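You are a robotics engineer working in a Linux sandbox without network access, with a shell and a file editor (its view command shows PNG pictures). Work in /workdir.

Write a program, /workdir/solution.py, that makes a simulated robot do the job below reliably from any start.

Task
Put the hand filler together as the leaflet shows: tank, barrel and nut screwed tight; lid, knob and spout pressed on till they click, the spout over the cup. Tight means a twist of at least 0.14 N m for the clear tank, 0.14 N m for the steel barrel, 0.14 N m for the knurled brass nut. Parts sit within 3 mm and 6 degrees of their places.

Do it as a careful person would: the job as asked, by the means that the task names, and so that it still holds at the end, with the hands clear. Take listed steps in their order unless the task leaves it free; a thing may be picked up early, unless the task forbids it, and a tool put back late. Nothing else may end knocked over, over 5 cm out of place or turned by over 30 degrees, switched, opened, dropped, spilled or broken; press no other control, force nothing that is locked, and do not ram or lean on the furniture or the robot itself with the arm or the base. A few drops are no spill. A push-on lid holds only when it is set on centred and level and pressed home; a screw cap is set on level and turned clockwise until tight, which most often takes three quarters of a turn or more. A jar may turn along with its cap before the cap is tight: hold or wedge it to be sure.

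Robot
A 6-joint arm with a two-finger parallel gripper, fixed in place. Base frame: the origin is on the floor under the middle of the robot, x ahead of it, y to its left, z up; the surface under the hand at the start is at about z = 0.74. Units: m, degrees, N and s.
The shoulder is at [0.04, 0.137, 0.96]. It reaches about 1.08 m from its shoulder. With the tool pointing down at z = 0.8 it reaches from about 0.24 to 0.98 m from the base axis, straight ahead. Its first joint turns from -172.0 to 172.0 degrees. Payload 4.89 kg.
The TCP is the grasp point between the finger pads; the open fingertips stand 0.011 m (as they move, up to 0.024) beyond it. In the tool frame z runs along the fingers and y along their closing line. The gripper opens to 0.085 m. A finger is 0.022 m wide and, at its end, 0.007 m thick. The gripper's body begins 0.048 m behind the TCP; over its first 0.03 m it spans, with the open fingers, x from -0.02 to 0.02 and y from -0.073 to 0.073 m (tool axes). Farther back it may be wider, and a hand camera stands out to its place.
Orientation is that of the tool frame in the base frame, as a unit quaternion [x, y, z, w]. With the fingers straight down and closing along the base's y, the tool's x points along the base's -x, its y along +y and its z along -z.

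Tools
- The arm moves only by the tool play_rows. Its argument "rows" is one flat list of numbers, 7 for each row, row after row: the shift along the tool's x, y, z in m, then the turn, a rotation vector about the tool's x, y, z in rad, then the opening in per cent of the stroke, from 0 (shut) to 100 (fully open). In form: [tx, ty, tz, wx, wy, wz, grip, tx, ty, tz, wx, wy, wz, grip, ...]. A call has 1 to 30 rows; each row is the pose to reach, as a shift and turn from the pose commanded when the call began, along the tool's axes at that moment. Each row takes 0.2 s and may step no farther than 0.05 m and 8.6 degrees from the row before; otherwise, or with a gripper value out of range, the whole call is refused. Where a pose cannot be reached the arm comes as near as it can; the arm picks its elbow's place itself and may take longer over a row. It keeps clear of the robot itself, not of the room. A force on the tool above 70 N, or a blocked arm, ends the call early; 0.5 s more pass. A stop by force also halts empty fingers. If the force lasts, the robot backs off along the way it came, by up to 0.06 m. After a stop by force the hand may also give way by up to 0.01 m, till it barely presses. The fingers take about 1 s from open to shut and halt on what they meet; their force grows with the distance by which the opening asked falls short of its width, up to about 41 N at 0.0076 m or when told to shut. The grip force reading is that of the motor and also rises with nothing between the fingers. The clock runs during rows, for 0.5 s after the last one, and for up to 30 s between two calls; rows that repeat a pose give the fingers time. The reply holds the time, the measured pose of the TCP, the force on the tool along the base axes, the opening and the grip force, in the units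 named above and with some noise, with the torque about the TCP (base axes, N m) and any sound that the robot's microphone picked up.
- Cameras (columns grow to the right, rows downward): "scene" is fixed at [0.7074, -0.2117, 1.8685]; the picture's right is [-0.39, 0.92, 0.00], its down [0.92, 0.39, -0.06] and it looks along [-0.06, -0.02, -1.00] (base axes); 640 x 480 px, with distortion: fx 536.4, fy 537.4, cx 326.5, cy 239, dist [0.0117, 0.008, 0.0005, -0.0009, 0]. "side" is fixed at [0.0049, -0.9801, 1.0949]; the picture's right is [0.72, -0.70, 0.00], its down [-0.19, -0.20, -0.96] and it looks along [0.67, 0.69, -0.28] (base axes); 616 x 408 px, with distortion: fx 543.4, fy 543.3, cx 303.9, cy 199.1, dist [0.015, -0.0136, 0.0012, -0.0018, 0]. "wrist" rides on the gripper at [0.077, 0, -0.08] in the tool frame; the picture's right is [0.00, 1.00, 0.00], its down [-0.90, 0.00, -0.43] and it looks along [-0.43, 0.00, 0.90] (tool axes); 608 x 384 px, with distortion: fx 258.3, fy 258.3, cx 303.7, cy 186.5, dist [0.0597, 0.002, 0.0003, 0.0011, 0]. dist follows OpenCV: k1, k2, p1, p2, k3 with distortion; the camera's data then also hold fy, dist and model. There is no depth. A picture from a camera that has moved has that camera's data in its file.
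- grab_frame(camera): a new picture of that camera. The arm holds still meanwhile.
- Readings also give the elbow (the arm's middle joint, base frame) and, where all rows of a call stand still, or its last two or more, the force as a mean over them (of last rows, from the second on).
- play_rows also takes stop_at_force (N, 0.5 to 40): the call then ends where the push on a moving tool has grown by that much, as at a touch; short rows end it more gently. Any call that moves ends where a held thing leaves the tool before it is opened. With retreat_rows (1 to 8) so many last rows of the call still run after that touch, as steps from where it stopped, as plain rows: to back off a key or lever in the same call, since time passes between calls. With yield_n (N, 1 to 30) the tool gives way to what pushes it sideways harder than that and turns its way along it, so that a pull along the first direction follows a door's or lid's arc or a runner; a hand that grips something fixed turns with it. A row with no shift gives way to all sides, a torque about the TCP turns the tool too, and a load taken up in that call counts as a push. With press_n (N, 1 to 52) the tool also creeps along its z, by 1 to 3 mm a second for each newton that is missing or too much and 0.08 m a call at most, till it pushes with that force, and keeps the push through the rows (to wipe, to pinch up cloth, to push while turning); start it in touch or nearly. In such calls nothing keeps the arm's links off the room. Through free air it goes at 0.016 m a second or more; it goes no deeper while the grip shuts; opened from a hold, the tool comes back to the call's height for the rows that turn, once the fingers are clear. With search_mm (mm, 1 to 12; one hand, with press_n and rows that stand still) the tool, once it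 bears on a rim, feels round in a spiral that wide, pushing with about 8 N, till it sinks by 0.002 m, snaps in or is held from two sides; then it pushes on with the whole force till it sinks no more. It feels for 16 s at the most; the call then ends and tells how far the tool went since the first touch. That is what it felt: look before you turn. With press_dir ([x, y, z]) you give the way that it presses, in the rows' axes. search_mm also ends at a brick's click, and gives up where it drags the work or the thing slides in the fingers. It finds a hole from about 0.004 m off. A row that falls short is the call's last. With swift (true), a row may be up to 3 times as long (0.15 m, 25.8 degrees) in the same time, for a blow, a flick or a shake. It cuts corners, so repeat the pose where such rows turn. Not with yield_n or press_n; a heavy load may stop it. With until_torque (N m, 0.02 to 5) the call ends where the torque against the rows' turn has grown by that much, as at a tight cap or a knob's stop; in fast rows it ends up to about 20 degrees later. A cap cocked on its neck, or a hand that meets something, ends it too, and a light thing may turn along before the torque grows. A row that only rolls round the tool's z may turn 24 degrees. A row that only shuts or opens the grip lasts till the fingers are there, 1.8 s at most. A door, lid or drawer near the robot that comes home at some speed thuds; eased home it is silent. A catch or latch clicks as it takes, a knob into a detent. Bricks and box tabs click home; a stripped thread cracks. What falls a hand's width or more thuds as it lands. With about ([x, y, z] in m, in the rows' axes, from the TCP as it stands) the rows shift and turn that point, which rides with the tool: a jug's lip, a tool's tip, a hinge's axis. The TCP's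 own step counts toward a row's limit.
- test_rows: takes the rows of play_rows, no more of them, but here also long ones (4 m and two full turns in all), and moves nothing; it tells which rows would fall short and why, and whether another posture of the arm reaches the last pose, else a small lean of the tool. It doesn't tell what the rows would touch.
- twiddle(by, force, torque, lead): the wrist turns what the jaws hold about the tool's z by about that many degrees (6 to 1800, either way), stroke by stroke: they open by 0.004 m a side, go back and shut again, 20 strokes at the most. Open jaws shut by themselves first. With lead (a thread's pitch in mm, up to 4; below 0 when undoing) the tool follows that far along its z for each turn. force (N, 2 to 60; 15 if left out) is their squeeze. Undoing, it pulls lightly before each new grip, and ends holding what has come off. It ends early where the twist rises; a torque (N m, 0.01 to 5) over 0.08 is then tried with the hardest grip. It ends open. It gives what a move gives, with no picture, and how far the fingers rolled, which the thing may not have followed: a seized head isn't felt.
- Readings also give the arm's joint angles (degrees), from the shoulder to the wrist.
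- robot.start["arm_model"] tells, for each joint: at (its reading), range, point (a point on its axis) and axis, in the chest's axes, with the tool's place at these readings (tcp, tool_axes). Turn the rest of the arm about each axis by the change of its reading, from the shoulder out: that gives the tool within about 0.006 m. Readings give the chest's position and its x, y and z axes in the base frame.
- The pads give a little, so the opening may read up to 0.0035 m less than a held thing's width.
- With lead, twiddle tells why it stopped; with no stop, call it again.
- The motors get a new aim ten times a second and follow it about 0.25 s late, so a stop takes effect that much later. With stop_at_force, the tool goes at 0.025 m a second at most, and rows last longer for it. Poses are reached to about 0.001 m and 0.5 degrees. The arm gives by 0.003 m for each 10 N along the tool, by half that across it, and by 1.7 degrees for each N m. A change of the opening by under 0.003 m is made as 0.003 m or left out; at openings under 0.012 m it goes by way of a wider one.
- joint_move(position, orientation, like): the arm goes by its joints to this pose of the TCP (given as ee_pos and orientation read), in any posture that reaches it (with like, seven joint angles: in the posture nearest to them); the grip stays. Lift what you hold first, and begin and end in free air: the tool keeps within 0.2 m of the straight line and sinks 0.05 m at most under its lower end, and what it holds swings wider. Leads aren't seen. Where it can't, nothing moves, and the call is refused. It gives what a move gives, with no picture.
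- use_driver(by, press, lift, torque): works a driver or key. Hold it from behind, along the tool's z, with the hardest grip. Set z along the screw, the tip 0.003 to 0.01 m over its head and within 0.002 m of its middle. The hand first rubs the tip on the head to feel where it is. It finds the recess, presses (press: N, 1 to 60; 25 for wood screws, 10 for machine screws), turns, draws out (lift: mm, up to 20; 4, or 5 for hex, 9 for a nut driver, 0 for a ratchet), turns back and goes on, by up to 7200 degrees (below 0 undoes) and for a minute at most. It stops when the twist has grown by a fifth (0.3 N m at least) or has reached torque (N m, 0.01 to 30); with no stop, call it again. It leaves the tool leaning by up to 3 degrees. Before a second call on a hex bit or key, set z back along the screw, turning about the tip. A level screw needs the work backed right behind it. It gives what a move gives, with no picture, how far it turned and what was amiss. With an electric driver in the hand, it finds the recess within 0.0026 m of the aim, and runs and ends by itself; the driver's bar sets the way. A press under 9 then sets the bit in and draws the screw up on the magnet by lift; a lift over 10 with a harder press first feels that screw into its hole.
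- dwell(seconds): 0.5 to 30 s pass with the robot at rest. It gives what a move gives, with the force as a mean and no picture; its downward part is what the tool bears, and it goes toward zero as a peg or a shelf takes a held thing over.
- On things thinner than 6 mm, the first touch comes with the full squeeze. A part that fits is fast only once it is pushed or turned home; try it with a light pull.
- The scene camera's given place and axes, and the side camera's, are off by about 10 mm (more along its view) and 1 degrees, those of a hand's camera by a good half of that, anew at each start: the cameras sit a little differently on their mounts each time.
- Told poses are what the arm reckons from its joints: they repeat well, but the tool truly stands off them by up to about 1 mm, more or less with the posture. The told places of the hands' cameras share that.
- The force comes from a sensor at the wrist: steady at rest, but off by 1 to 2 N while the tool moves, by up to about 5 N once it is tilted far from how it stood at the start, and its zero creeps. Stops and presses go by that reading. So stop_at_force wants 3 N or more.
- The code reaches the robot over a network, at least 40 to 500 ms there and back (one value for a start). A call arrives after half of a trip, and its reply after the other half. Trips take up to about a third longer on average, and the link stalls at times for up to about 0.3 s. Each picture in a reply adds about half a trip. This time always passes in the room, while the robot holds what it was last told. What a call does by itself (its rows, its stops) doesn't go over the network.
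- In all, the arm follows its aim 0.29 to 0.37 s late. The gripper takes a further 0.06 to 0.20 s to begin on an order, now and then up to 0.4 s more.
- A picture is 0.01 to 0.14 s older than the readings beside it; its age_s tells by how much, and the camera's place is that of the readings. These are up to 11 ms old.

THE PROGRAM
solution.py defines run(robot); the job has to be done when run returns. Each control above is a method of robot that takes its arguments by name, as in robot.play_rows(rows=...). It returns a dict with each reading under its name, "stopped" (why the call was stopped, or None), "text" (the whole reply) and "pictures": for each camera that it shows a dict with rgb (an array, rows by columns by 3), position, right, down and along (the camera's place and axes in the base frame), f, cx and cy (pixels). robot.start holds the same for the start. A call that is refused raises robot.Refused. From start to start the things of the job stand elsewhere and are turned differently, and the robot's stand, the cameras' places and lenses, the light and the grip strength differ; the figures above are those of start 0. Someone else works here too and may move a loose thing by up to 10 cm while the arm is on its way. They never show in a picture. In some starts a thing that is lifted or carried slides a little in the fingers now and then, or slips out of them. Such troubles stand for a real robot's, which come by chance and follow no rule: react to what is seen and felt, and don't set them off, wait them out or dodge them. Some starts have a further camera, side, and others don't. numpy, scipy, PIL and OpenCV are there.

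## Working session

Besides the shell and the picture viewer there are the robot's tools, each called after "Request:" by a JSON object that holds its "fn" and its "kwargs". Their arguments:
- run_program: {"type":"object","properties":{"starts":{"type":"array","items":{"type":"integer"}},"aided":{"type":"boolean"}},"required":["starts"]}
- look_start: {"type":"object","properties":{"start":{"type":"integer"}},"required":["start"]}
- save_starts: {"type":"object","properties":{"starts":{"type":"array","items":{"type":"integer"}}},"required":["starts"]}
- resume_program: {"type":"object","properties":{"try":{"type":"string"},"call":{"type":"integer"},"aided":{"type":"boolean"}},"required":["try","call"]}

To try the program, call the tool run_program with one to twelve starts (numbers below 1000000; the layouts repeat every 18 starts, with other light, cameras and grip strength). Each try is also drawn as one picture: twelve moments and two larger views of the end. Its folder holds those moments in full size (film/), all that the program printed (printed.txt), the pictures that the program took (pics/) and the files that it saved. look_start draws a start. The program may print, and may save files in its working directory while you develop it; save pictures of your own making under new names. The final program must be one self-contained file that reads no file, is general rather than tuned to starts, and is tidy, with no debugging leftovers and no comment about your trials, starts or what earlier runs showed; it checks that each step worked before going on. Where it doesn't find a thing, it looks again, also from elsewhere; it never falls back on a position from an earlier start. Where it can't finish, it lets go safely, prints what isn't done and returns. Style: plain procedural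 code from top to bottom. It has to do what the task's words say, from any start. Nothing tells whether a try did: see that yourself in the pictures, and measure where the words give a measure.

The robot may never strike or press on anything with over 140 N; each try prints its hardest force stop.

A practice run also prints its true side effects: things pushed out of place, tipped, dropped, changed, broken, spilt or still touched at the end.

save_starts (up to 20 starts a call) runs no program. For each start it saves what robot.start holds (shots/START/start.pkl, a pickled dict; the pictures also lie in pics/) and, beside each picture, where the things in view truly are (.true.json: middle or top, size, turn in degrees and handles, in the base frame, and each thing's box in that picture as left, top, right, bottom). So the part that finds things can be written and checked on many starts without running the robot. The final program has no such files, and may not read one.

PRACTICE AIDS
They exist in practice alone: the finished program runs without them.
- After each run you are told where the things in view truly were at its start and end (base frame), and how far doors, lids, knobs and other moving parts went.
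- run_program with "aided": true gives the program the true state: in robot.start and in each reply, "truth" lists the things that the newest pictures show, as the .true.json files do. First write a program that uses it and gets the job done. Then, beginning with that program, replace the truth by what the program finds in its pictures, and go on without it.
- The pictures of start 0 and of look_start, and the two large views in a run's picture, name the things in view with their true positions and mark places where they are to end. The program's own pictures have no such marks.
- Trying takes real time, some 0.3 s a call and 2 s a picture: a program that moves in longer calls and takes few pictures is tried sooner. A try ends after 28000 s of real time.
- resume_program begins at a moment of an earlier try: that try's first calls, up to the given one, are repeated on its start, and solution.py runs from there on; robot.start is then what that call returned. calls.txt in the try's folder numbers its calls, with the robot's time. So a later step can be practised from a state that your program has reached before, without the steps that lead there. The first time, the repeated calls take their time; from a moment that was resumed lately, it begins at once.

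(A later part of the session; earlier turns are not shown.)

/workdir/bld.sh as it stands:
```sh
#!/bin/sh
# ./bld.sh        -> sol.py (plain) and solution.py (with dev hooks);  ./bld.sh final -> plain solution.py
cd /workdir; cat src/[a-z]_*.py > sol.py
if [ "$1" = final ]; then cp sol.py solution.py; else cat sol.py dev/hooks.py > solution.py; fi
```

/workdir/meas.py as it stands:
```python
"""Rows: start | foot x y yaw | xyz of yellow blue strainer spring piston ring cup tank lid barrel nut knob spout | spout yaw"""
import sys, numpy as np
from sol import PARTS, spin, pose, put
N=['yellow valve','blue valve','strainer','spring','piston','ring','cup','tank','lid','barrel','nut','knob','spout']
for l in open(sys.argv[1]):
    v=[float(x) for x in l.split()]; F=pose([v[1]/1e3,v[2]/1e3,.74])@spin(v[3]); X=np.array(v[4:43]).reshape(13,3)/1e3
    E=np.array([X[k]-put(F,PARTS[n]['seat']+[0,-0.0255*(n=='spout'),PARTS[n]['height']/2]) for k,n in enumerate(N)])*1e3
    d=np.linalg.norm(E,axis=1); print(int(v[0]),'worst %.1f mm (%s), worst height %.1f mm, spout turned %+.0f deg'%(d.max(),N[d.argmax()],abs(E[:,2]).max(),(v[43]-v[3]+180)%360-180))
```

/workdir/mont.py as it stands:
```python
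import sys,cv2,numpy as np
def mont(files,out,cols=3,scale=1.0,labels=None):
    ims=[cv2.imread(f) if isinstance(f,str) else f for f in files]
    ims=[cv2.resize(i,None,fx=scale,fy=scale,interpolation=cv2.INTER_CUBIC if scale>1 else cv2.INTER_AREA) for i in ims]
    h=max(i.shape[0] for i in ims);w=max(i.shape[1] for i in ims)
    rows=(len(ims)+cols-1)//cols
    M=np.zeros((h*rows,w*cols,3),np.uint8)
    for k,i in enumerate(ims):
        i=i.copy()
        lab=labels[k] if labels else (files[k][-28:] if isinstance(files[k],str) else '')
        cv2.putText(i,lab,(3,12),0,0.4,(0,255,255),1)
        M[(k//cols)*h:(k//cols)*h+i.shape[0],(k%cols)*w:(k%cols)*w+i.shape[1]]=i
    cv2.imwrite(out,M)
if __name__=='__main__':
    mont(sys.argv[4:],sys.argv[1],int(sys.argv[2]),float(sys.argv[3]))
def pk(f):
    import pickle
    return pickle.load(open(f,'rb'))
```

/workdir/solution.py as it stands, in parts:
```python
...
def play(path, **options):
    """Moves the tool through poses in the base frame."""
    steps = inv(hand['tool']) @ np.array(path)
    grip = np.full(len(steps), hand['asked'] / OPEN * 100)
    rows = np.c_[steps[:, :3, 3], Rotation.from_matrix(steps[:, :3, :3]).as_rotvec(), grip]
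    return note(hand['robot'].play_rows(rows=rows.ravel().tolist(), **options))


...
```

```bash
cd /workdir; awk '/FAKE SLIDE knob/,/knob: fitted/' runs/051_start41/log.txt | sed -e 's/ lean / L/g; s/  */ /g; s/play_rows //' | cut -c1-130 | grep -v "check " | head -30; ./bld.sh final && cp solution.py dev/final_v3.py && diff dev/final_v2.py solution.py; awk 'length>120{print FILENAME":"FNR}' solution.py; python -m pyflakes solution.py 2>&1 | head
```

```text
 376 1116 FAKE SLIDE knob 0
 381 1126 ~ stopped in row 3: touch F [-1.3 0. 1. ] gap 33.1 
 381 1126 aim_at_seat -> hold err [ 0.2 0.7 25.5] L0/0 v4 
 382 1128 ~ stopped in row 3: touch F [-1. -0.3 1.2] gap 33.1 
 382 1128 lower -> left 29.2 F [-1. -0.3 1.2] 
 383 1130 ~ F [-1.4 -0.1 4.1] gap 33.1 z 924.9
 384 1147 ~ F [-1.1 0.5 7.7] gap 33.1 [-0.0002, -0.0008, -0.0004] z 924.6
 385 1148 ~ stopped in row 3: touch F [-1.8 -0.2 1.8] gap 33.1 
 385 1148 lower -> left 29.0 F [-1.8 -0.2 1.8] 
 386 1151 ~ F [-0.3 -0.4 3.2] gap 33.1 z 924.8
 388 1154 >> knob: the knob did not go into its seat
 391 1164 ~ stopped in row 6: touch F [-1.4 -0.4 0.7] gap 33.1 
 392 1165 ~ stopped in row 3: touch F [-1.3 -0.2 0.7] gap 33.1 
 392 1165 lower -> left 30.8 F [-1.3 -0.2 0.7] 
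 398 1175 study -> knob 0.44 err [ 0.3 0.9 -0. ] L0/0 v6 
 398 1175 plan_fitting -> merit 10.6 slant 0 tilt 0>0 side 7.5 tipz 4.4 r 0.54 tgt L0 
 401 1185 prelook 0.53 shift [ 0.2 -0.4 0. ] err [ 0.5 0.4 -0.1] L0/0 v7
 405 1192 pick -> gap 33.6 F [-1.9 -0.2 -1.1] 
 409 1202 aim_at_seat -> hold err [0.8 0.3 0.3] L0/0 v8 
 410 1204 ~ stopped in row 11: touch F [-1.6 0. 0.8] gap 33.6 
 410 1204 lower -> left 4.4 F [-1.6 0. 0.8] 
 417 1214 ~ ['heard: snap'] F [-2.9 2. 14.4] gap 33.6 
 419 1216 press_home -> True F [-0.7 -0.5 6.5] 
 425 1227 study -> knob 0.42 err [0.5 0.5 0.3] L0/0 v10 
 425 1227 locate -> off seat [ 0.1 -0.1 0.4] 
 425 1227 >> knob: fitted
299c299,300
< def part(body, seat, mouth, holds, tint, shade, fastening='set', round_=True, either_end=False, top=None):
---
> def part(body, seat, mouth, holds, tint, shade, fastening='set', round_=True, either_end=False, top=None,
>          covers=None):
305c306,307
<     top: the tint and shade of its upper end, for a part whose sides mirror the table when it stands."""
---
>     top: the tint and shade of its upper end, for a part whose sides mirror the table when it stands;
>     covers: the part under it that can be knocked out of its seat until this one is on."""
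309c311
<                 shade=shade, fastening=fastening, round=round_, either_end=either_end, top=top,
---
>                 shade=shade, fastening=fastening, round=round_, either_end=either_end, top=top, covers=covers,
343c345
<     'tank': part(TANK, (-72, 28, 42), 62, [(26, 25, 85)], (-0.02, 0.025), (0.85, 1.5), 'screw'),
---
>     'tank': part(TANK, (-72, 28, 42), 62, [(26, 25, 85)], (-0.02, 0.025), (0.85, 1.5), 'screw', covers='yellow valve'),
348c350
<     'nut': part(NUT, (0, 28, 109), 168, [(18.8, 0.5, 15.5)], (1.12, 0.18), (0.3, 1.4), 'screw'),
---
>     'nut': part(NUT, (0, 28, 109), 168, [(18.8, 0.5, 15.5)], (1.12, 0.18), (0.3, 1.4), 'screw', covers='piston'),
352c354,355
<     'spout': part(SPOUT, (72, 28, 42), 62, [(15, 1, 44)], (0.05, 0.025), (1.0, 2), 'press', round_=False),
---
>     'spout': part(SPOUT, (72, 28, 42), 62, [(15, 1, 44)], (0.05, 0.025), (1.0, 2), 'press', round_=False,
>                   covers='blue valve'),
983a987
>         crosswise = abs(np.sin(np.radians(slant)))
991a996,997
>                 if crosswise > 0.5:  # taken from the side, a round part needs the pads well past its axis
>                     merit -= 30 * np.exp(-crosswise * (tip - X[touch, 2].min()) / 0.0015)
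1028c1034
<     keep = reached & (tilt < 62) & inverse(shifted(T, UP * (P['mouth'] - P['seat'][2] + 0.02 if seated else LIFT)))[1]
---
>     keep = reached & (tilt < 62) & inverse(shifted(T, UP * (LIFT + seated * (P['mouth'] - P['seat'][2]))))[1]
1445c1451,1452
<     if abs(T[2, 2]) > 0.999 and abs(grounded(name, T) - T)[2, 3] < 0.003 and name != 'piston' and not at_seat(name):
---
>     in_holder = name == 'piston' and T[2, 2] > 0.9
>     if abs(grounded(name, T) - T)[2, 3] < 0.003 and not in_holder and not at_seat(name):
1520a1528,1535
> def come_down(goal):
>     """Brings the held part to the goal from straight above, since it may hang lower than it was taken.
> 
>     Returns whether it touched something on the way."""
>     travel(shifted(goal, UP * 0.03))
>     return straight(goal, 0.004, stop_at_force=5)
> 
> 
1524,1525c1539
<     travel(shifted(target @ hand['hold'], UP * 0.02))
<     straight(shifted(target @ hand['hold'], UP * 0.008))
---
>     come_down(shifted(target @ hand['hold'], UP * 0.008))
1539c1553,1555
<     travel(shifted(target @ hand['hold'], rise + UP * 0.012))
---
>     if come_down(shifted(target @ hand['hold'], rise + UP * 0.012)):
>         straight(shifted(hand['tool'], UP * 0.03))
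>         raise Trouble(f'the {name} touched something well above its seat')
1545c1561
<     straight(shifted(goal, rise))
---
>     straight(shifted(goal, rise), 0.004, stop_at_force=5)
1652a1669,1680
> def in_place(name):
>     """Whether a new look shows that a part which sits loose is still in its seat."""
>     for _ in range(3):
>         try:
>             recover()
>             if examine(name, seat_of(name))[0] and at_seat(name, 0.0035):
>                 return True
>         except Trouble as trouble:
>             print(f'{name}: {trouble}')
>     return False
> 
> 
1671a1700,1705
>             aside = np.linalg.norm((world['parts'][name] - seat_of(name))[:2, 3]) > 0.04
>             if P['covers'] and aside and not in_place(P['covers']):
>                 print(f"{P['covers']}: no longer in its seat")
>                 world['fitted'].remove(P['covers'])
>                 fit_part(P['covers'])
>                 continue
1703,1714d1736
< def cup_in_place():
<     """Whether a look shows the cup in its recess."""
<     for _ in range(3):
<         try:
<             recover()
<             if examine('cup', seat_of('cup'))[0] and at_seat('cup', 0.0035):
<                 return True
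<         except Trouble as trouble:
<             print(f'cup: {trouble}')
<     return False
< 
< 
1719c1741
<         if cup_in_place():
---
>         if in_place('cup'):
python3.13: No module named pyflakes
```

Request:
{"fn": "run_program", "kwargs": {"starts": [236,237,238,239,240,241,242,243,244,245,246,247]}}

```text
start 236: the program ran to its end; ended at 1324 s after 434 calls; force stops 0; side effects: none; picture: runs/052_start236/film.png
truly, at the start (base frame, m): filler foot middle [0.633, 0.504, 0.766], turned 88.0 degrees; yellow valve middle [0.385, 0.594, 0.755], turned 83.0 degrees; blue valve middle [0.684, 0.25, 0.755], turned -10.0 degrees; green strainer middle [0.532, 0.727, 0.776], turned 121.0 degrees; brass spring middle [0.968, 0.16, 0.755], turned 19.0 degrees; piston middle [0.887, 0.328, 0.789], turned -54.0 degrees; red stop ring middle [0.796, 0.247, 0.752], turned 4.0 degrees; orange drip cup middle [0.399, 0.873, 0.758], turned 135.0 degrees; clear tank middle [0.46, 0.81, 0.772], turned 33.0 degrees; black tank lid middle [0.423, 0.638, 0.759], turned 139.0 degrees; steel barrel middle [0.733, 0.335, 0.763], turned -156.0 degrees; knurled brass nut middle [0.722, 0.213, 0.754], turned -156.0 degrees; black palm knob middle [0.852, 0.044, 0.751], turned 21.0 degrees; white spout middle [0.903, 0.262, 0.756], turned 65.0 degrees
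truly, at the end (base frame, m): filler foot middle [0.633, 0.504, 0.766], turned 88.0 degrees; yellow valve middle [0.601, 0.433, 0.792], turned -27.0 degrees; blue valve middle [0.608, 0.577, 0.792], turned 4.0 degrees; green strainer middle [0.602, 0.432, 0.836], turned 99.0 degrees; brass spring middle [0.605, 0.504, 0.811], turned 33.0 degrees; piston middle [0.604, 0.505, 0.867], turned -38.0 degrees; red stop ring middle [0.604, 0.505, 0.871], turned 24.0 degrees; orange drip cup middle [0.669, 0.574, 0.765], turned 86.0 degrees; clear tank middle [0.602, 0.433, 0.825], turned 32.0 degrees; black tank lid middle [0.602, 0.433, 0.873], turned 112.0 degrees; steel barrel middle [0.605, 0.505, 0.821], turned -20.0 degrees; knurled brass nut middle [0.605, 0.505, 0.857], turned 25.0 degrees; black palm knob middle [0.604, 0.505, 0.907], turned 54.0 degrees; white spout middle [0.633, 0.576, 0.805], turned 88.0 degrees; hand filler leaflet middle [0.77, 0.74, 0.873], turned -46.0 degrees; filler parts board middle [0.423, 0.685, 0.749], turned -45.0 degrees
blue valve: fitted
yellow valve: fitted
barrel: fitted
tank: fitted
spring: fitted
strainer: fitted
piston: fitted
lid: fitted
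nut: fitted
ring: fitted
knob: fitted
cup: fitted
spout: fitted
The hand filler is together.

start 237: the program ran to its end; ended at 1467 s after 486 calls; force stops 0; side effects: none; picture: runs/052_start237/film.png
truly, at the start (base frame, m): filler foot middle [0.384, 0.563, 0.766], turned 107.0 degrees; yellow valve middle [0.098, 0.443, 0.753], turned -80.0 degrees; blue valve middle [0.565, 0.413, 0.749], turned 75.0 degrees; green strainer middle [0.055, 0.633, 0.776], turned -67.0 degrees; brass spring middle [0.562, 0.581, 0.761], turned -114.0 degrees; piston middle [0.673, 0.677, 0.789], turned -2.0 degrees; red stop ring middle [0.825, 0.659, 0.746], turned -35.0 degrees; orange drip cup middle [-0.031, 0.594, 0.764], turned -97.0 degrees; clear tank middle [0.022, 0.741, 0.766], turned -99.0 degrees; black tank lid middle [-0.001, 0.516, 0.759], turned 41.0 degrees; steel barrel middle [0.623, 0.698, 0.763], turned -73.0 degrees; knurled brass nut middle [0.65, 0.488, 0.754], turned 113.0 degrees; black palm knob middle [0.558, 0.34, 0.751], turned -38.0 degrees; white spout middle [0.755, 0.593, 0.756], turned -105.0 degrees; filler parts board middle [0.026, 0.572, 0.749], turned -4.0 degrees
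truly, at the end (base frame, m): filler foot middle [0.384, 0.563, 0.766], turned 106.0 degrees; yellow valve middle [0.377, 0.485, 0.792], turned -77.0 degrees; blue valve middle [0.337, 0.624, 0.792], turned 113.0 degrees; green strainer middle [0.377, 0.485, 0.836], turned -99.0 degrees; brass spring middle [0.358, 0.554, 0.811], turned -120.0 degrees; piston middle [0.357, 0.554, 0.867], turned -1.0 degrees; red stop ring middle [0.357, 0.555, 0.871], turned -15.0 degrees; orange drip cup middle [0.397, 0.641, 0.765], turned -155.0 degrees; clear tank middle [0.377, 0.486, 0.825], turned -112.0 degrees; black tank lid middle [0.377, 0.486, 0.873], turned 2.0 degrees; steel barrel middle [0.357, 0.555, 0.821], turned -20.0 degrees; knurled brass nut middle [0.357, 0.555, 0.857], turned -135.0 degrees; black palm knob middle [0.357, 0.554, 0.907], turned -12.0 degrees; white spout middle [0.361, 0.632, 0.805], turned 108.0 degrees; hand filler leaflet middle [0.354, 0.861, 0.873], turned -1.0 degrees; filler fittings board middle [0.671, 0.592, 0.755], turned -2.0 degrees
blue valve: fitted
yellow valve: fitted
barrel: fitted
tank: fitted
spring: fitted
strainer: fitted
piston: fitted
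lid: fitted
nut: fitted
ring: fitted
knob: fitted
cup: fitted
spout: fitted
The hand filler is together.

start 238: the program ran to its end; ended at 1327 s after 420 calls; force stops 0; side effects: none; picture: runs/052_start238/film.png
truly, at the start (base frame, m): filler foot middle [0.642, -0.316, 0.766], turned 175.0 degrees; yellow valve middle [0.513, 0.159, 0.755], turned 27.0 degrees; blue valve middle [0.406, -0.559, 0.749], turned -69.0 degrees; green strainer middle [0.741, 0.045, 0.776], turned -49.0 degrees; brass spring middle [0.699, -0.673, 0.761], turned -122.0 degrees; piston middle [0.724, -0.57, 0.789], turned -91.0 degrees; red stop ring middle [0.683, -0.623, 0.752], turned -108.0 degrees; orange drip cup middle [0.594, -0.114, 0.758], turned 173.0 degrees; clear tank middle [0.705, 0.131, 0.772], turned -133.0 degrees; black tank lid middle [0.572, 0.127, 0.759], turned -78.0 degrees; steel barrel middle [0.68, -0.462, 0.762], turned 160.0 degrees; knurled brass nut middle [0.345, -0.542, 0.748], turned 140.0 degrees; black palm knob middle [0.474, -0.714, 0.751], turned 42.0 degrees; white spout middle [0.572, -0.572, 0.756], turned 137.0 degrees; filler parts board middle [0.623, 0.076, 0.749], turned -78.0 degrees
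truly, at the end (base frame, m): filler foot middle [0.642, -0.316, 0.766], turned 176.0 degrees; yellow valve middle [0.712, -0.35, 0.792], turned -13.0 degrees; blue valve middle [0.568, -0.338, 0.792], turned -49.0 degrees; green strainer middle [0.712, -0.35, 0.836], turned -75.0 degrees; brass spring middle [0.641, -0.343, 0.811], turned -129.0 degrees; piston middle [0.64, -0.344, 0.867], turned -98.0 degrees; red stop ring middle [0.64, -0.344, 0.871], turned -95.0 degrees; orange drip cup middle [0.573, -0.277, 0.765], turned 146.0 degrees; clear tank middle [0.712, -0.349, 0.825], turned -79.0 degrees; black tank lid middle [0.712, -0.349, 0.873], turned -111.0 degrees; steel barrel middle [0.64, -0.344, 0.821], turned 125.0 degrees; knurled brass nut middle [0.64, -0.344, 0.857], turned -9.0 degrees; black palm knob middle [0.64, -0.344, 0.907], turned 78.0 degrees; white spout middle [0.57, -0.313, 0.805], turned 175.0 degrees; filler fittings board middle [0.639, -0.568, 0.755], turned -91.0 degrees; hand filler leaflet middle [0.92, -0.214, 0.873], turned -94.0 degrees
blue valve: fitted
yellow valve: fitted
barrel: fitted
tank: fitted
spring: fitted
strainer: fitted
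piston: fitted
lid: fitted
nut: fitted
ring: fitted
knob: fitted
cup: fitted
spout: fitted
The hand filler is together.

start 239: the program ran to its end; ended at 1675 s after 560 calls; force stops 0; side effects: none; picture: runs/052_start239/film.png
truly, at the start (base frame, m): filler foot middle [0.658, -0.262, 0.766], turned 174.0 degrees; yellow valve middle [0.531, 0.112, 0.755], turned 153.0 degrees; blue valve middle [0.513, -0.52, 0.755], turned 31.0 degrees; green strainer middle [0.688, 0.013, 0.776], turned -67.0 degrees; brass spring middle [0.612, -0.526, 0.761], turned -70.0 degrees; piston middle [0.718, -0.575, 0.789], turned -90.0 degrees; red stop ring middle [0.647, -0.661, 0.752], turned -11.0 degrees; orange drip cup middle [0.612, -0.066, 0.764], turned 144.0 degrees; clear tank middle [0.701, 0.111, 0.788], turned -87.0 degrees; black tank lid middle [0.602, 0.063, 0.759], turned -72.0 degrees; steel barrel middle [0.831, -0.527, 0.756], turned 3.0 degrees; knurled brass nut middle [0.525, -0.583, 0.754], turned 83.0 degrees; black palm knob middle [0.418, -0.444, 0.751], turned 107.0 degrees; white spout middle [0.748, -0.643, 0.756], turned -81.0 degrees; hand filler leaflet middle [0.909, -0.263, 0.873], turned -92.0 degrees; filler parts board middle [0.634, 0.042, 0.749], turned -87.0 degrees
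truly, at the end (base frame, m): filler foot middle [0.658, -0.262, 0.766], turned 174.0 degrees; yellow valve middle [0.726, -0.297, 0.792], turned 120.0 degrees; blue valve middle [0.584, -0.283, 0.792], turned 19.0 degrees; green strainer middle [0.727, -0.297, 0.836], turned -90.0 degrees; brass spring middle [0.655, -0.289, 0.811], turned -49.0 degrees; piston middle [0.655, -0.29, 0.867], turned -74.0 degrees; red stop ring middle [0.656, -0.289, 0.871], turned 9.0 degrees; orange drip cup middle [0.59, -0.221, 0.765], turned 179.0 degrees; clear tank middle [0.727, -0.297, 0.825], turned 70.0 degrees; black tank lid middle [0.727, -0.297, 0.873], turned -100.0 degrees; steel barrel middle [0.655, -0.29, 0.821], turned -30.0 degrees; knurled brass nut middle [0.655, -0.29, 0.857], turned -110.0 degrees; black palm knob middle [0.655, -0.29, 0.907], turned 136.0 degrees; white spout middle [0.586, -0.257, 0.805], turned 174.0 degrees; filler parts board middle [0.634, 0.042, 0.749], turned -87.0 degrees; hand filler leaflet middle [0.909, -0.263, 0.873], turned -92.0 degrees
blue valve: the blue valve is not where it was
blue valve: fitted
yellow valve: fitted
barrel: fitted
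tank: fitted
spring: fitted
strainer: fitted
piston: fitted
lid: fitted
nut: fitted
ring: fitted
knob: fitted
cup: fitted
spout: fitted
The hand filler is together.

start 240: the program ran to its end; ended at 1503 s after 541 calls; force stops 0; side effects: none; picture: runs/052_start240/film.png
truly, at the start (base frame, m): filler foot middle [0.346, 0.666, 0.766], turned 88.0 degrees; yellow valve middle [0.145, 0.476, 0.749], turned 75.0 degrees; blue valve middle [0.627, 0.507, 0.755], turned 104.0 degrees; green strainer middle [0.159, 0.713, 0.776], turned -154.0 degrees; brass spring middle [0.77, 0.573, 0.754], turned 91.0 degrees; piston middle [0.675, 0.718, 0.789], turned 0.0 degrees; red stop ring middle [0.627, 0.59, 0.752], turned -42.0 degrees; orange drip cup middle [0.213, 0.636, 0.758], turned -67.0 degrees; clear tank middle [0.044, 0.709, 0.772], turned -92.0 degrees; black tank lid middle [0.034, 0.596, 0.759], turned -23.0 degrees; steel barrel middle [0.673, 0.641, 0.762], turned -27.0 degrees; knurled brass nut middle [0.7, 0.45, 0.748], turned 24.0 degrees; black palm knob middle [0.538, 0.45, 0.751], turned 94.0 degrees; white spout middle [0.731, 0.616, 0.756], turned -84.0 degrees
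truly, at the end (base frame, m): filler foot middle [0.346, 0.666, 0.766], turned 87.0 degrees; yellow valve middle [0.314, 0.596, 0.792], turned 45.0 degrees; blue valve middle [0.321, 0.739, 0.792], turned 134.0 degrees; green strainer middle [0.314, 0.596, 0.836], turned -178.0 degrees; brass spring middle [0.319, 0.668, 0.811], turned -160.0 degrees; piston middle [0.317, 0.668, 0.867], turned 18.0 degrees; red stop ring middle [0.317, 0.668, 0.871], turned -25.0 degrees; orange drip cup middle [0.382, 0.736, 0.765], turned -116.0 degrees; clear tank middle [0.314, 0.596, 0.825], turned -133.0 degrees; black tank lid middle [0.314, 0.596, 0.873], turned -13.0 degrees; steel barrel middle [0.318, 0.668, 0.821], turned 71.0 degrees; knurled brass nut middle [0.318, 0.668, 0.857], turned -121.0 degrees; black palm knob middle [0.317, 0.668, 0.907], turned 124.0 degrees; white spout middle [0.347, 0.738, 0.805], turned 87.0 degrees; hand filler leaflet middle [0.328, 0.915, 0.873], turned -4.0 degrees; filler fittings board middle [0.675, 0.633, 0.755], turned 0.0 degrees
blue valve: the blue valve left the fingers
blue valve: the blue valve is not where it was
blue valve: fitted
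yellow valve: fitted
barrel: fitted
tank: the tank left the fingers
tank: fitted
spring: the spring left the fingers
spring: fitted
strainer: fitted
piston: fitted
lid: fitted
nut: fitted
ring: fitted
knob: fitted
cup: fitted
spout: fitted
The hand filler is together.

start 241: the program ran to its end; ended at 1492 s after 514 calls; force stops 0; side effects: none; picture: runs/052_start241/film.png
truly, at the start (base frame, m): filler foot middle [0.699, -0.339, 0.766], turned -8.0 degrees; yellow valve middle [0.597, -0.205, 0.749], turned 112.0 degrees; blue valve middle [0.574, -0.712, 0.755], turned 72.0 degrees; green strainer middle [0.666, -0.078, 0.776], turned -133.0 degrees; brass spring middle [0.741, -0.589, 0.755], turned -3.0 degrees; piston middle [0.741, -0.7, 0.789], turned -101.0 degrees; red stop ring middle [0.675, -0.652, 0.752], turned 9.0 degrees; orange drip cup middle [0.805, -0.212, 0.758], turned -2.0 degrees; clear tank middle [0.709, 0.074, 0.772], turned -106.0 degrees; black tank lid middle [0.622, 0.005, 0.759], turned 42.0 degrees; steel barrel middle [0.84, -0.683, 0.756], turned -110.0 degrees; knurled brass nut middle [0.562, -0.556, 0.755], turned 120.0 degrees; black palm knob middle [0.529, -0.754, 0.757], turned -159.0 degrees; white spout middle [0.625, -0.769, 0.758], turned -94.0 degrees
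truly, at the end (base frame, m): filler foot middle [0.699, -0.338, 0.766], turned -8.0 degrees; yellow valve middle [0.631, -0.3, 0.792], turned 53.0 degrees; blue valve middle [0.775, -0.321, 0.792], turned 101.0 degrees; green strainer middle [0.631, -0.301, 0.836], turned -134.0 degrees; brass spring middle [0.704, -0.31, 0.811], turned 121.0 degrees; piston middle [0.703, -0.31, 0.867], turned -82.0 degrees; red stop ring middle [0.703, -0.311, 0.871], turned 31.0 degrees; orange drip cup middle [0.766, -0.383, 0.765], turned -55.0 degrees; clear tank middle [0.632, -0.301, 0.825], turned -80.0 degrees; black tank lid middle [0.632, -0.301, 0.873], turned 15.0 degrees; steel barrel middle [0.703, -0.311, 0.821], turned -109.0 degrees; knurled brass nut middle [0.703, -0.311, 0.857], turned -29.0 degrees; black palm knob middle [0.703, -0.31, 0.907], turned -172.0 degrees; white spout middle [0.771, -0.346, 0.805], turned -8.0 degrees; hand filler leaflet middle [0.983, -0.377, 0.873], turned -91.0 degrees; filler fittings board middle [0.657, -0.683, 0.755], turned -101.0 degrees
blue valve: fitted
yellow valve: fitted
barrel: fitted
tank: fitted
spring: fitted
strainer: fitted
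piston: fitted
lid: fitted
nut: fitted
ring: fitted
knob: fitted
cup: fitted
spout: the spout left the fingers
spout: fitted
The hand filler is together.

start 242: the program ran to its end; ended at 1342 s after 460 calls; force stops 0; side effects: none; picture: runs/052_start242/film.png
truly, at the start (base frame, m): filler foot middle [0.575, -0.184, 0.766], turned -159.0 degrees; yellow valve middle [0.506, 0.164, 0.755], turned -125.0 degrees; blue valve middle [0.545, -0.379, 0.749], turned -27.0 degrees; green strainer middle [0.693, 0.066, 0.776], turned 148.0 degrees; brass spring middle [0.569, -0.536, 0.761], turned 90.0 degrees; piston middle [0.718, -0.525, 0.789], turned -90.0 degrees; red stop ring middle [0.603, -0.672, 0.746], turned 82.0 degrees; orange drip cup middle [0.584, 0.084, 0.764], turned 157.0 degrees; clear tank middle [0.732, 0.372, 0.766], turned -107.0 degrees; black tank lid middle [0.586, 0.165, 0.759], turned -67.0 degrees; steel barrel middle [0.634, -0.507, 0.762], turned 165.0 degrees; knurled brass nut middle [0.429, -0.41, 0.748], turned -38.0 degrees; black palm knob middle [0.476, -0.577, 0.751], turned -92.0 degrees; white spout middle [0.747, -0.442, 0.756], turned -87.0 degrees; filler fittings board middle [0.633, -0.525, 0.755], turned -90.0 degrees
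truly, at the end (base frame, m): filler foot middle [0.575, -0.184, 0.766], turned -159.0 degrees; yellow valve middle [0.652, -0.184, 0.792], turned 17.0 degrees; blue valve middle [0.518, -0.235, 0.792], turned 21.0 degrees; green strainer middle [0.651, -0.185, 0.836], turned 126.0 degrees; brass spring middle [0.585, -0.21, 0.811], turned 88.0 degrees; piston middle [0.584, -0.21, 0.867], turned -92.0 degrees; red stop ring middle [0.584, -0.21, 0.871], turned 127.0 degrees; orange drip cup middle [0.496, -0.178, 0.765], turned 120.0 degrees; clear tank middle [0.652, -0.185, 0.825], turned 148.0 degrees; black tank lid middle [0.652, -0.185, 0.873], turned -98.0 degrees; steel barrel middle [0.585, -0.21, 0.821], turned 140.0 degrees; knurled brass nut middle [0.585, -0.21, 0.857], turned 169.0 degrees; black palm knob middle [0.584, -0.21, 0.907], turned -126.0 degrees; white spout middle [0.509, -0.212, 0.805], turned -160.0 degrees; filler parts board middle [0.62, 0.084, 0.749], turned -88.0 degrees; filler fittings board middle [0.633, -0.525, 0.755], turned -90.0 degrees
blue valve: fitted
yellow valve: the yellow valve is not where it was
yellow valve: fitted
barrel: fitted
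tank: fitted
spring: fitted
strainer: fitted
piston: fitted
lid: fitted
nut: fitted
ring: fitted
knob: fitted
cup: fitted
spout: fitted
The hand filler is together.

start 243: the program ran to its end; ended at 1470 s after 450 calls; force stops 0; side effects: none; picture: runs/052_start243/film.png
truly, at the start (base frame, m): filler foot middle [0.632, -0.306, 0.766], turned 19.0 degrees; yellow valve middle [0.51, -0.158, 0.749], turned 93.0 degrees; blue valve middle [0.479, -0.746, 0.749], turned 137.0 degrees; green strainer middle [0.692, -0.04, 0.776], turned 60.0 degrees; brass spring middle [0.711, -0.465, 0.748], turned -3.0 degrees; piston middle [0.718, -0.625, 0.789], turned -90.0 degrees; red stop ring middle [0.656, -0.708, 0.752], turned 128.0 degrees; orange drip cup middle [0.618, -0.091, 0.764], turned 25.0 degrees; clear tank middle [0.72, 0.097, 0.772], turned -56.0 degrees; black tank lid middle [0.6, 0.021, 0.759], turned -5.0 degrees; steel barrel middle [0.739, -0.558, 0.762], turned -123.0 degrees; knurled brass nut middle [0.553, -0.598, 0.754], turned -63.0 degrees; black palm knob middle [0.415, -0.63, 0.751], turned -146.0 degrees; white spout middle [0.768, -0.73, 0.755], turned -21.0 degrees
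truly, at the end (base frame, m): filler foot middle [0.632, -0.306, 0.766], turned 19.0 degrees; yellow valve middle [0.555, -0.303, 0.792], turned 86.0 degrees; blue valve middle [0.691, -0.256, 0.792], turned 97.0 degrees; green strainer middle [0.555, -0.302, 0.836], turned 33.0 degrees; brass spring middle [0.624, -0.28, 0.811], turned 86.0 degrees; piston middle [0.623, -0.28, 0.867], turned -80.0 degrees; red stop ring middle [0.623, -0.28, 0.871], turned 145.0 degrees; orange drip cup middle [0.711, -0.315, 0.765], turned -4.0 degrees; clear tank middle [0.555, -0.303, 0.825], turned 151.0 degrees; black tank lid middle [0.555, -0.303, 0.873], turned -32.0 degrees; steel barrel middle [0.623, -0.28, 0.821], turned 132.0 degrees; knurled brass nut middle [0.623, -0.28, 0.857], turned 142.0 degrees; black palm knob middle [0.622, -0.28, 0.907], turned -114.0 degrees; white spout middle [0.699, -0.281, 0.805], turned 18.0 degrees; hand filler leaflet middle [0.914, -0.337, 0.873], turned -93.0 degrees; filler fittings board middle [0.633, -0.625, 0.755], turned -90.0 degrees
blue valve: fitted
yellow valve: fitted
barrel: fitted
tank: fitted
spring: fitted
strainer: fitted
piston: fitted
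lid: fitted
nut: fitted
ring: fitted
knob: fitted
cup: fitted
spout: fitted
The hand filler is together.

start 244: the program ran to its end; ended at 1218 s after 400 calls; force stops 0; side effects: none; picture: runs/052_start244/film.png
truly, at the start (base frame, m): filler foot middle [0.584, -0.194, 0.766], turned 5.0 degrees; yellow valve middle [0.516, 0.084, 0.755], turned -40.0 degrees; blue valve middle [0.507, -0.572, 0.755], turned -2.0 degrees; green strainer middle [0.739, 0.085, 0.776], turned 16.0 degrees; brass spring middle [0.756, -0.61, 0.765], turned -58.0 degrees; piston middle [0.724, -0.479, 0.789], turned -92.0 degrees; red stop ring middle [0.64, -0.62, 0.746], turned -48.0 degrees; orange drip cup middle [0.649, 0.008, 0.764], turned -126.0 degrees; clear tank middle [0.715, 0.156, 0.788], turned -94.0 degrees; black tank lid middle [0.588, 0.105, 0.759], turned -62.0 degrees; steel barrel middle [0.741, -0.434, 0.763], turned -176.0 degrees; knurled brass nut middle [0.474, -0.372, 0.748], turned -153.0 degrees; black palm knob middle [0.562, -0.52, 0.757], turned 113.0 degrees; white spout middle [0.695, -0.558, 0.768], turned -92.0 degrees; filler parts board middle [0.641, 0.095, 0.749], turned -94.0 degrees; hand filler leaflet middle [0.917, -0.157, 0.873], turned -91.0 degrees
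truly, at the end (base frame, m): filler foot middle [0.584, -0.194, 0.766], turned 5.0 degrees; yellow valve middle [0.509, -0.172, 0.792], turned -70.0 degrees; blue valve middle [0.653, -0.16, 0.792], turned 34.0 degrees; green strainer middle [0.509, -0.172, 0.836], turned -20.0 degrees; brass spring middle [0.582, -0.167, 0.811], turned -38.0 degrees; piston middle [0.581, -0.166, 0.867], turned -77.0 degrees; red stop ring middle [0.581, -0.166, 0.871], turned 16.0 degrees; orange drip cup middle [0.659, -0.222, 0.765], turned 178.0 degrees; clear tank middle [0.51, -0.172, 0.825], turned 57.0 degrees; black tank lid middle [0.51, -0.172, 0.873], turned -101.0 degrees; steel barrel middle [0.582, -0.166, 0.821], turned -48.0 degrees; knurled brass nut middle [0.582, -0.166, 0.857], turned 21.0 degrees; black palm knob middle [0.581, -0.166, 0.907], turned 148.0 degrees; white spout middle [0.655, -0.185, 0.805], turned 4.0 degrees; filler fittings board middle [0.639, -0.475, 0.755], turned -92.0 degrees; hand filler leaflet middle [0.917, -0.157, 0.873], turned -91.0 degrees
blue valve: fitted
yellow valve: fitted
barrel: fitted
tank: fitted
spring: fitted
strainer: fitted
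piston: fitted
lid: fitted
nut: fitted
ring: fitted
knob: fitted
cup: fitted
spout: fitted
The hand filler is together.

start 245: the program ran to its end; ended at 1219 s after 423 calls; force stops 0; side effects: none; picture: runs/052_start245/film.png
truly, at the start (base frame, m): filler foot middle [0.733, -0.309, 0.766], turned -92.0 degrees; yellow valve middle [0.583, -0.133, 0.755], turned -56.0 degrees; blue valve middle [0.61, -0.599, 0.755], turned -82.0 degrees; green strainer middle [0.744, -0.122, 0.776], turned 22.0 degrees; brass spring middle [0.696, -0.559, 0.761], turned -176.0 degrees; piston middle [0.786, -0.608, 0.789], turned -89.0 degrees; red stop ring middle [0.774, -0.551, 0.752], turned -177.0 degrees; orange drip cup middle [0.792, -0.023, 0.764], turned 87.0 degrees; clear tank middle [0.646, -0.112, 0.772], turned -113.0 degrees; black tank lid middle [0.657, 0.005, 0.759], turned 44.0 degrees; steel barrel middle [0.653, -0.593, 0.762], turned 99.0 degrees; knurled brass nut middle [0.498, -0.519, 0.748], turned 17.0 degrees; black palm knob middle [0.41, -0.568, 0.751], turned -30.0 degrees; white spout middle [0.679, -0.686, 0.756], turned 128.0 degrees
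truly, at the end (base frame, m): filler foot middle [0.733, -0.309, 0.766], turned -92.0 degrees; yellow valve middle [0.763, -0.238, 0.792], turned -86.0 degrees; blue valve middle [0.759, -0.382, 0.792], turned -94.0 degrees; green strainer middle [0.763, -0.238, 0.836], turned 8.0 degrees; brass spring middle [0.761, -0.311, 0.811], turned -142.0 degrees; piston middle [0.761, -0.31, 0.867], turned -69.0 degrees; red stop ring middle [0.761, -0.31, 0.871], turned -106.0 degrees; orange drip cup middle [0.698, -0.381, 0.765], turned 87.0 degrees; clear tank middle [0.763, -0.238, 0.825], turned -61.0 degrees; black tank lid middle [0.763, -0.238, 0.873], turned 23.0 degrees; steel barrel middle [0.761, -0.31, 0.821], turned 162.0 degrees; knurled brass nut middle [0.761, -0.31, 0.857], turned -120.0 degrees; black palm knob middle [0.761, -0.31, 0.907], turned 11.0 degrees; white spout middle [0.734, -0.382, 0.805], turned -89.0 degrees; filler fittings board middle [0.701, -0.609, 0.755], turned -89.0 degrees; hand filler leaflet middle [0.983, -0.331, 0.873], turned -90.0 degrees
blue valve: fitted
yellow valve: fitted
barrel: fitted
tank: fitted
spring: fitted
strainer: fitted
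piston: fitted
lid: fitted
nut: fitted
ring: fitted
knob: fitted
cup: fitted
spout: fitted
The hand filler is together.

start 246: the program ran to its end; ended at 1476 s after 485 calls; force stops 0; side effects: none; picture: runs/052_start246/film.png
truly, at the start (base frame, m): filler foot middle [0.603, -0.198, 0.766], turned -73.0 degrees; yellow valve middle [0.481, 0.019, 0.755], turned 178.0 degrees; blue valve middle [0.359, -0.545, 0.749], turned 17.0 degrees; green strainer middle [0.656, -0.002, 0.776], turned -146.0 degrees; brass spring middle [0.752, -0.486, 0.762], turned -18.0 degrees; piston middle [0.718, -0.475, 0.789], turned -90.0 degrees; red stop ring middle [0.762, -0.33, 0.746], turned -112.0 degrees; orange drip cup middle [0.585, 0.11, 0.764], turned -77.0 degrees; clear tank middle [0.812, 0.074, 0.765], turned -6.0 degrees; black tank lid middle [0.584, 0.18, 0.759], turned -102.0 degrees; steel barrel middle [0.743, -0.388, 0.761], turned -145.0 degrees; knurled brass nut middle [0.529, -0.451, 0.754], turned 125.0 degrees; black palm knob middle [0.529, -0.578, 0.757], turned 162.0 degrees; white spout middle [0.627, -0.541, 0.756], turned 7.0 degrees; filler parts board middle [0.592, 0.115, 0.749], turned -101.0 degrees
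truly, at the end (base frame, m): filler foot middle [0.603, -0.197, 0.766], turned -73.0 degrees; yellow valve middle [0.609, -0.121, 0.792], turned 168.0 degrees; blue valve middle [0.65, -0.258, 0.792], turned 59.0 degrees; green strainer middle [0.608, -0.12, 0.836], turned -162.0 degrees; brass spring middle [0.63, -0.188, 0.811], turned 83.0 degrees; piston middle [0.629, -0.19, 0.867], turned -78.0 degrees; red stop ring middle [0.629, -0.19, 0.871], turned -45.0 degrees; orange drip cup middle [0.59, -0.276, 0.765], turned -118.0 degrees; clear tank middle [0.609, -0.12, 0.825], turned -27.0 degrees; black tank lid middle [0.609, -0.12, 0.873], turned -135.0 degrees; steel barrel middle [0.629, -0.189, 0.821], turned -41.0 degrees; knurled brass nut middle [0.629, -0.189, 0.857], turned -38.0 degrees; black palm knob middle [0.629, -0.19, 0.907], turned -137.0 degrees; white spout middle [0.626, -0.266, 0.805], turned -73.0 degrees; filler fittings board middle [0.633, -0.475, 0.755], turned -90.0 degrees; hand filler leaflet middle [0.916, -0.149, 0.873], turned -94.0 degrees
blue valve: fitted
yellow valve: fitted
barrel: fitted
tank: fitted
spring: the spring is not where it was
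spring: fitted
strainer: fitted
piston: fitted
lid: fitted
nut: fitted
ring: fitted
knob: fitted
cup: fitted
spout: fitted
The hand filler is together.

start 247: the program ran to its end; ended at 1315 s after 437 calls; force stops 0; side effects: none; picture: runs/052_start247/film.png
truly, at the start (base frame, m): filler foot middle [0.697, 0.271, 0.766], turned -58.0 degrees; yellow valve middle [0.349, 0.47, 0.755], turned -43.0 degrees; blue valve middle [0.957, -0.094, 0.755], turned -132.0 degrees; green strainer middle [0.633, 0.477, 0.776], turned -21.0 degrees; brass spring middle [0.969, 0.054, 0.761], turned 18.0 degrees; piston middle [0.985, 0.101, 0.789], turned -45.0 degrees; red stop ring middle [0.846, 0.065, 0.752], turned 109.0 degrees; orange drip cup middle [0.529, 0.479, 0.764], turned 108.0 degrees; clear tank middle [0.6, 0.592, 0.766], turned 39.0 degrees; black tank lid middle [0.435, 0.465, 0.759], turned 140.0 degrees; steel barrel middle [0.976, -0.028, 0.762], turned 125.0 degrees; knurled brass nut middle [0.781, -0.181, 0.748], turned 21.0 degrees; black palm knob middle [0.907, -0.054, 0.757], turned -101.0 degrees; white spout middle [1.058, 0.005, 0.756], turned -42.0 degrees
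truly, at the end (base frame, m): filler foot middle [0.697, 0.271, 0.766], turned -57.0 degrees; yellow valve middle [0.682, 0.346, 0.792], turned -72.0 degrees; blue valve middle [0.759, 0.225, 0.792], turned -113.0 degrees; green strainer middle [0.682, 0.347, 0.836], turned -33.0 degrees; brass spring middle [0.72, 0.286, 0.811], turned -7.0 degrees; piston middle [0.72, 0.286, 0.867], turned -26.0 degrees; red stop ring middle [0.721, 0.286, 0.871], turned 98.0 degrees; orange drip cup middle [0.707, 0.191, 0.765], turned 91.0 degrees; clear tank middle [0.682, 0.347, 0.825], turned -9.0 degrees; black tank lid middle [0.682, 0.347, 0.873], turned 120.0 degrees; steel barrel middle [0.721, 0.286, 0.821], turned -154.0 degrees; knurled brass nut middle [0.721, 0.286, 0.857], turned -117.0 degrees; black palm knob middle [0.72, 0.286, 0.907], turned -69.0 degrees; white spout middle [0.738, 0.211, 0.805], turned -57.0 degrees; hand filler leaflet middle [0.95, 0.409, 0.873], turned -44.0 degrees; filler fittings board middle [0.925, 0.041, 0.755], turned -45.0 degrees
blue valve: fitted
yellow valve: fitted
barrel: fitted
tank: fitted
spring: fitted
strainer: fitted
piston: fitted
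lid: fitted
nut: fitted
ring: fitted
knob: fitted
cup: fitted
spout: fitted
The hand filler is together.
```

```bash
cd /workdir && cat > m052.txt <<'EOF'
236 633 504 88 601 433 792 608 577 792 602 432 836 605 504 811 604 505 867 604 505 871 669 574 765 602 433 825 602 433 873 605 505 821 605 505 857 604 505 907 633 576 805 88
237 384 563 106 377 485 792 337 624 792 377 485 836 358 554 811 357 554 867 357 555 871 397 641 765 377 486 825 377 486 873 357 555 821 357 555 857 357 554 907 361 632 805 108
238 642 -316 176 712 -350 792 568 -338 792 712 -350 836 641 -343 811 640 -344 867 640 -344 871 573 -277 765 712 -349 825 712 -349 873 640 -344 821 640 -344 857 640 -344 907 570 -313 805 175
239 658 -262 174 726 -297 792 584 -283 792 727 -297 836 655 -289 811 655 -290 867 656 -289 871 590 -221 765 727 -297 825 727 -297 873 655 -290 821 655 -290 857 655 -290 907 586 -257 805 174
240 346 666 87 314 596 792 321 739 792 314 596 836 319 668 811 317 668 867 317 668 871 382 736 765 314 596 825 314 596 873 318 668 821 318 668 857 317 668 907 347 738 805 87
241 699 -338 -8 631 -300 792 775 -321 792 631 -301 836 704 -310 811 703 -310 867 703 -311 871 766 -383 765 632 -301 825 632 -301 873 703 -311 821 703 -311 857 703 -310 907 771 -346 805 -8
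242 575 -184 -159 652 -184 792 518 -235 792 651 -185 836 585 -210 811 584 -210 867 584 -210 871 496 -178 765 652 -185 825 652 -185 873 585 -210 821 585 -210 857 584 -210 907 509 -212 805 -160
243 632 -306 19 555 -303 792 691 -256 792 555 -302 836 624 -280 811 623 -280 867 623 -280 871 711 -315 765 555 -303 825 555 -303 873 623 -280 821 623 -280 857 622 -280 907 699 -281 805 18
244 584 -194 5 509 -172 792 653 -160 792 509 -172 836 582 -167 811 581 -166 867 581 -166 871 659 -222 765 510 -172 825 510 -172 873 582 -166 821 582 -166 857 581 -166 907 655 -185 805 4
245 733 -309 -92 763 -238 792 759 -382 792 763 -238 836 761 -311 811 761 -310 867 761 -310 871 698 -381 765 763 -238 825 763 -238 873 761 -310 821 761 -310 857 761 -310 907 734 -382 805 -89
246 603 -197 -73 609 -121 792 650 -258 792 608 -120 836 630 -188 811 629 -190 867 629 -190 871 590 -276 765 609 -120 825 609 -120 873 629 -189 821 629 -189 857 629 -190 907 626 -266 805 -73
247 697 271 -57 682 346 792 759 225 792 682 347 836 720 286 811 720 286 867 721 286 871 707 191 765 682 347 825 682 347 873 721 286 821 721 286 857 720 286 907 738 211 805 -57
EOF
python meas.py m052.txt; for d in runs/052_start*; do echo -n "${d##*start}:$(grep -c twiddle $d/calls.txt) "; done; echo; python - <<'EOF'
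import glob,cv2
from mont import mont
fs=sorted(glob.glob('/workdir/runs/052_start*/pics/*wrist.png'))
ds=sorted(glob.glob('/workdir/runs/052_start*'))
last=[sorted(glob.glob(d+'/pics/*wrist.png'))[-3] for d in ds]
mont(last,'v/a.png',3,0.8,[d[-3:] for d in ds])
EOF
cmp solution.py dev/final_v3.py && echo same; grep -n -i -E "truth|pickle|open\(|debug|start [0-9]|trial|earlier" solution.py
```

```text
236 worst 1.5 mm (yellow valve), worst height 0.5 mm, spout turned +0 deg
237 worst 1.6 mm (spring), worst height 0.5 mm, spout turned +2 deg
238 worst 1.3 mm (spring), worst height 0.5 mm, spout turned -1 deg
239 worst 1.3 mm (ring), worst height 0.5 mm, spout turned +0 deg
240 worst 1.7 mm (cup), worst height 0.5 mm, spout turned +0 deg
241 worst 1.4 mm (cup), worst height 0.5 mm, spout turned +0 deg
242 worst 1.4 mm (strainer), worst height 0.5 mm, spout turned -1 deg
243 worst 1.2 mm (spring), worst height 0.5 mm, spout turned -1 deg
244 worst 1.0 mm (spring), worst height 0.5 mm, spout turned -1 deg
245 worst 1.9 mm (cup), worst height 0.5 mm, spout turned +3 deg
246 worst 1.6 mm (cup), worst height 0.5 mm, spout turned +0 deg
247 worst 1.3 mm (cup), worst height 0.5 mm, spout turned +0 deg
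236:3 237:3 238:3 239:3 240:3 241:3 242:3 243:3 244:3 245:3 246:3 247:3 
same
```

View /workdir/v/a.png

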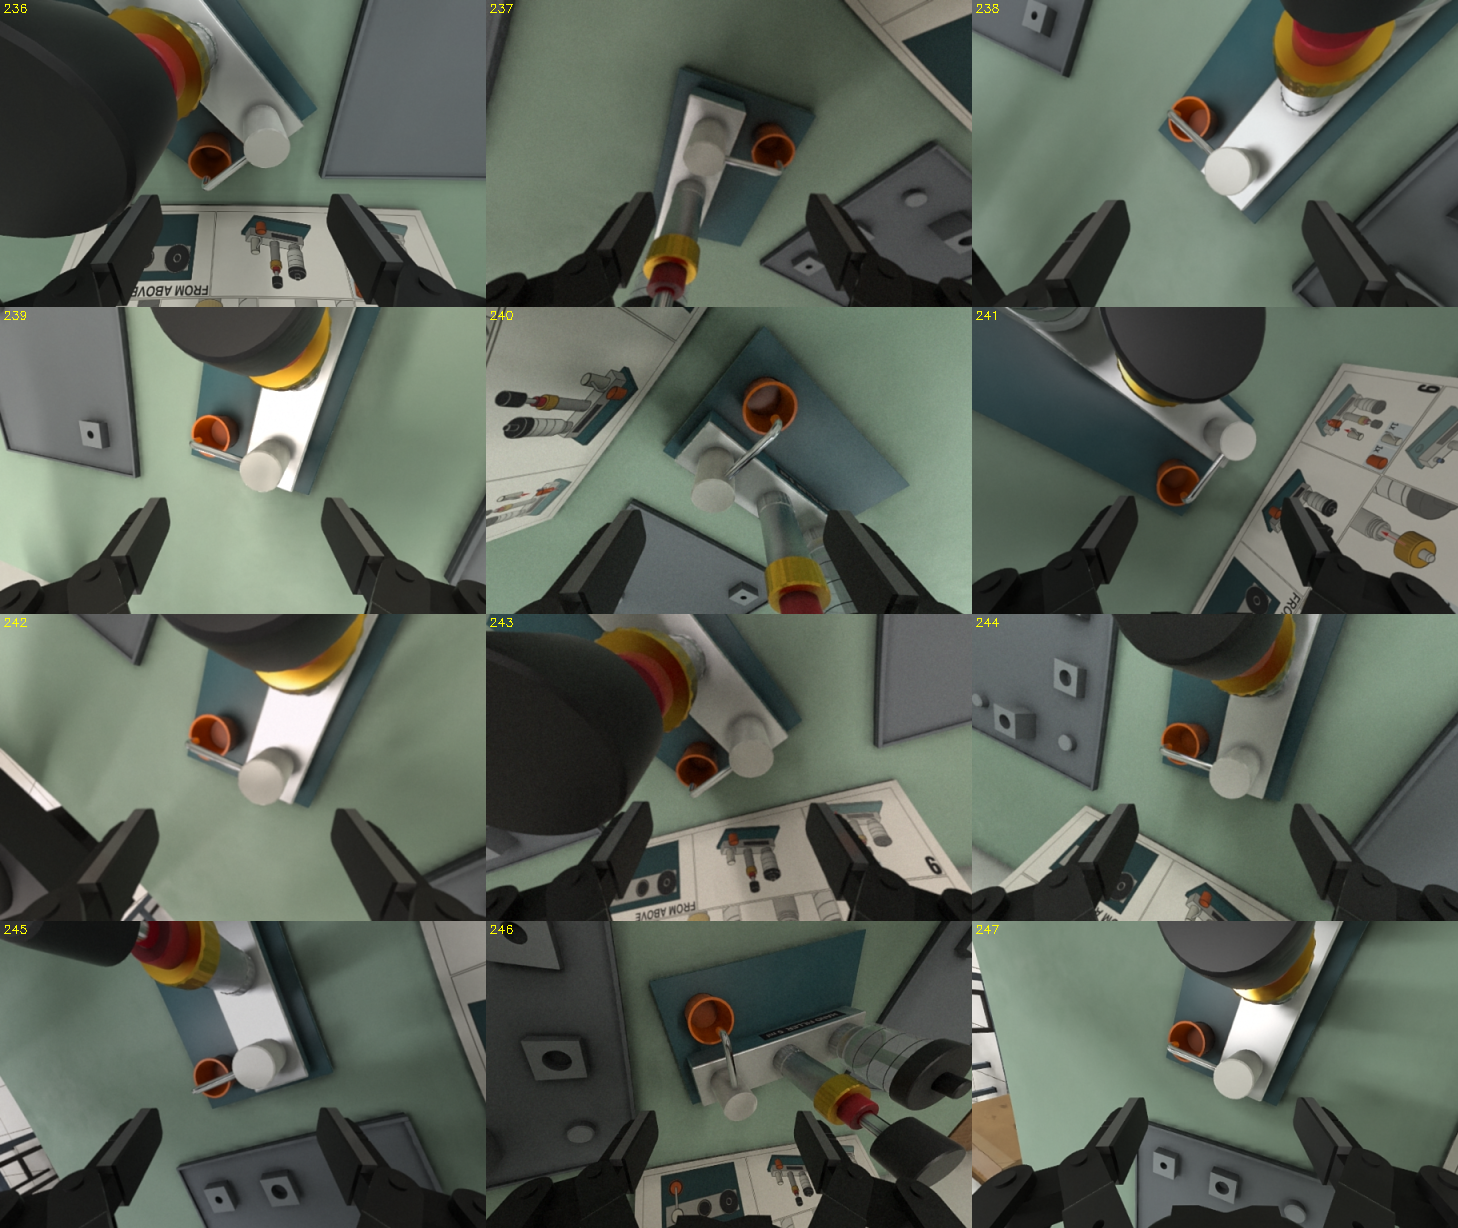

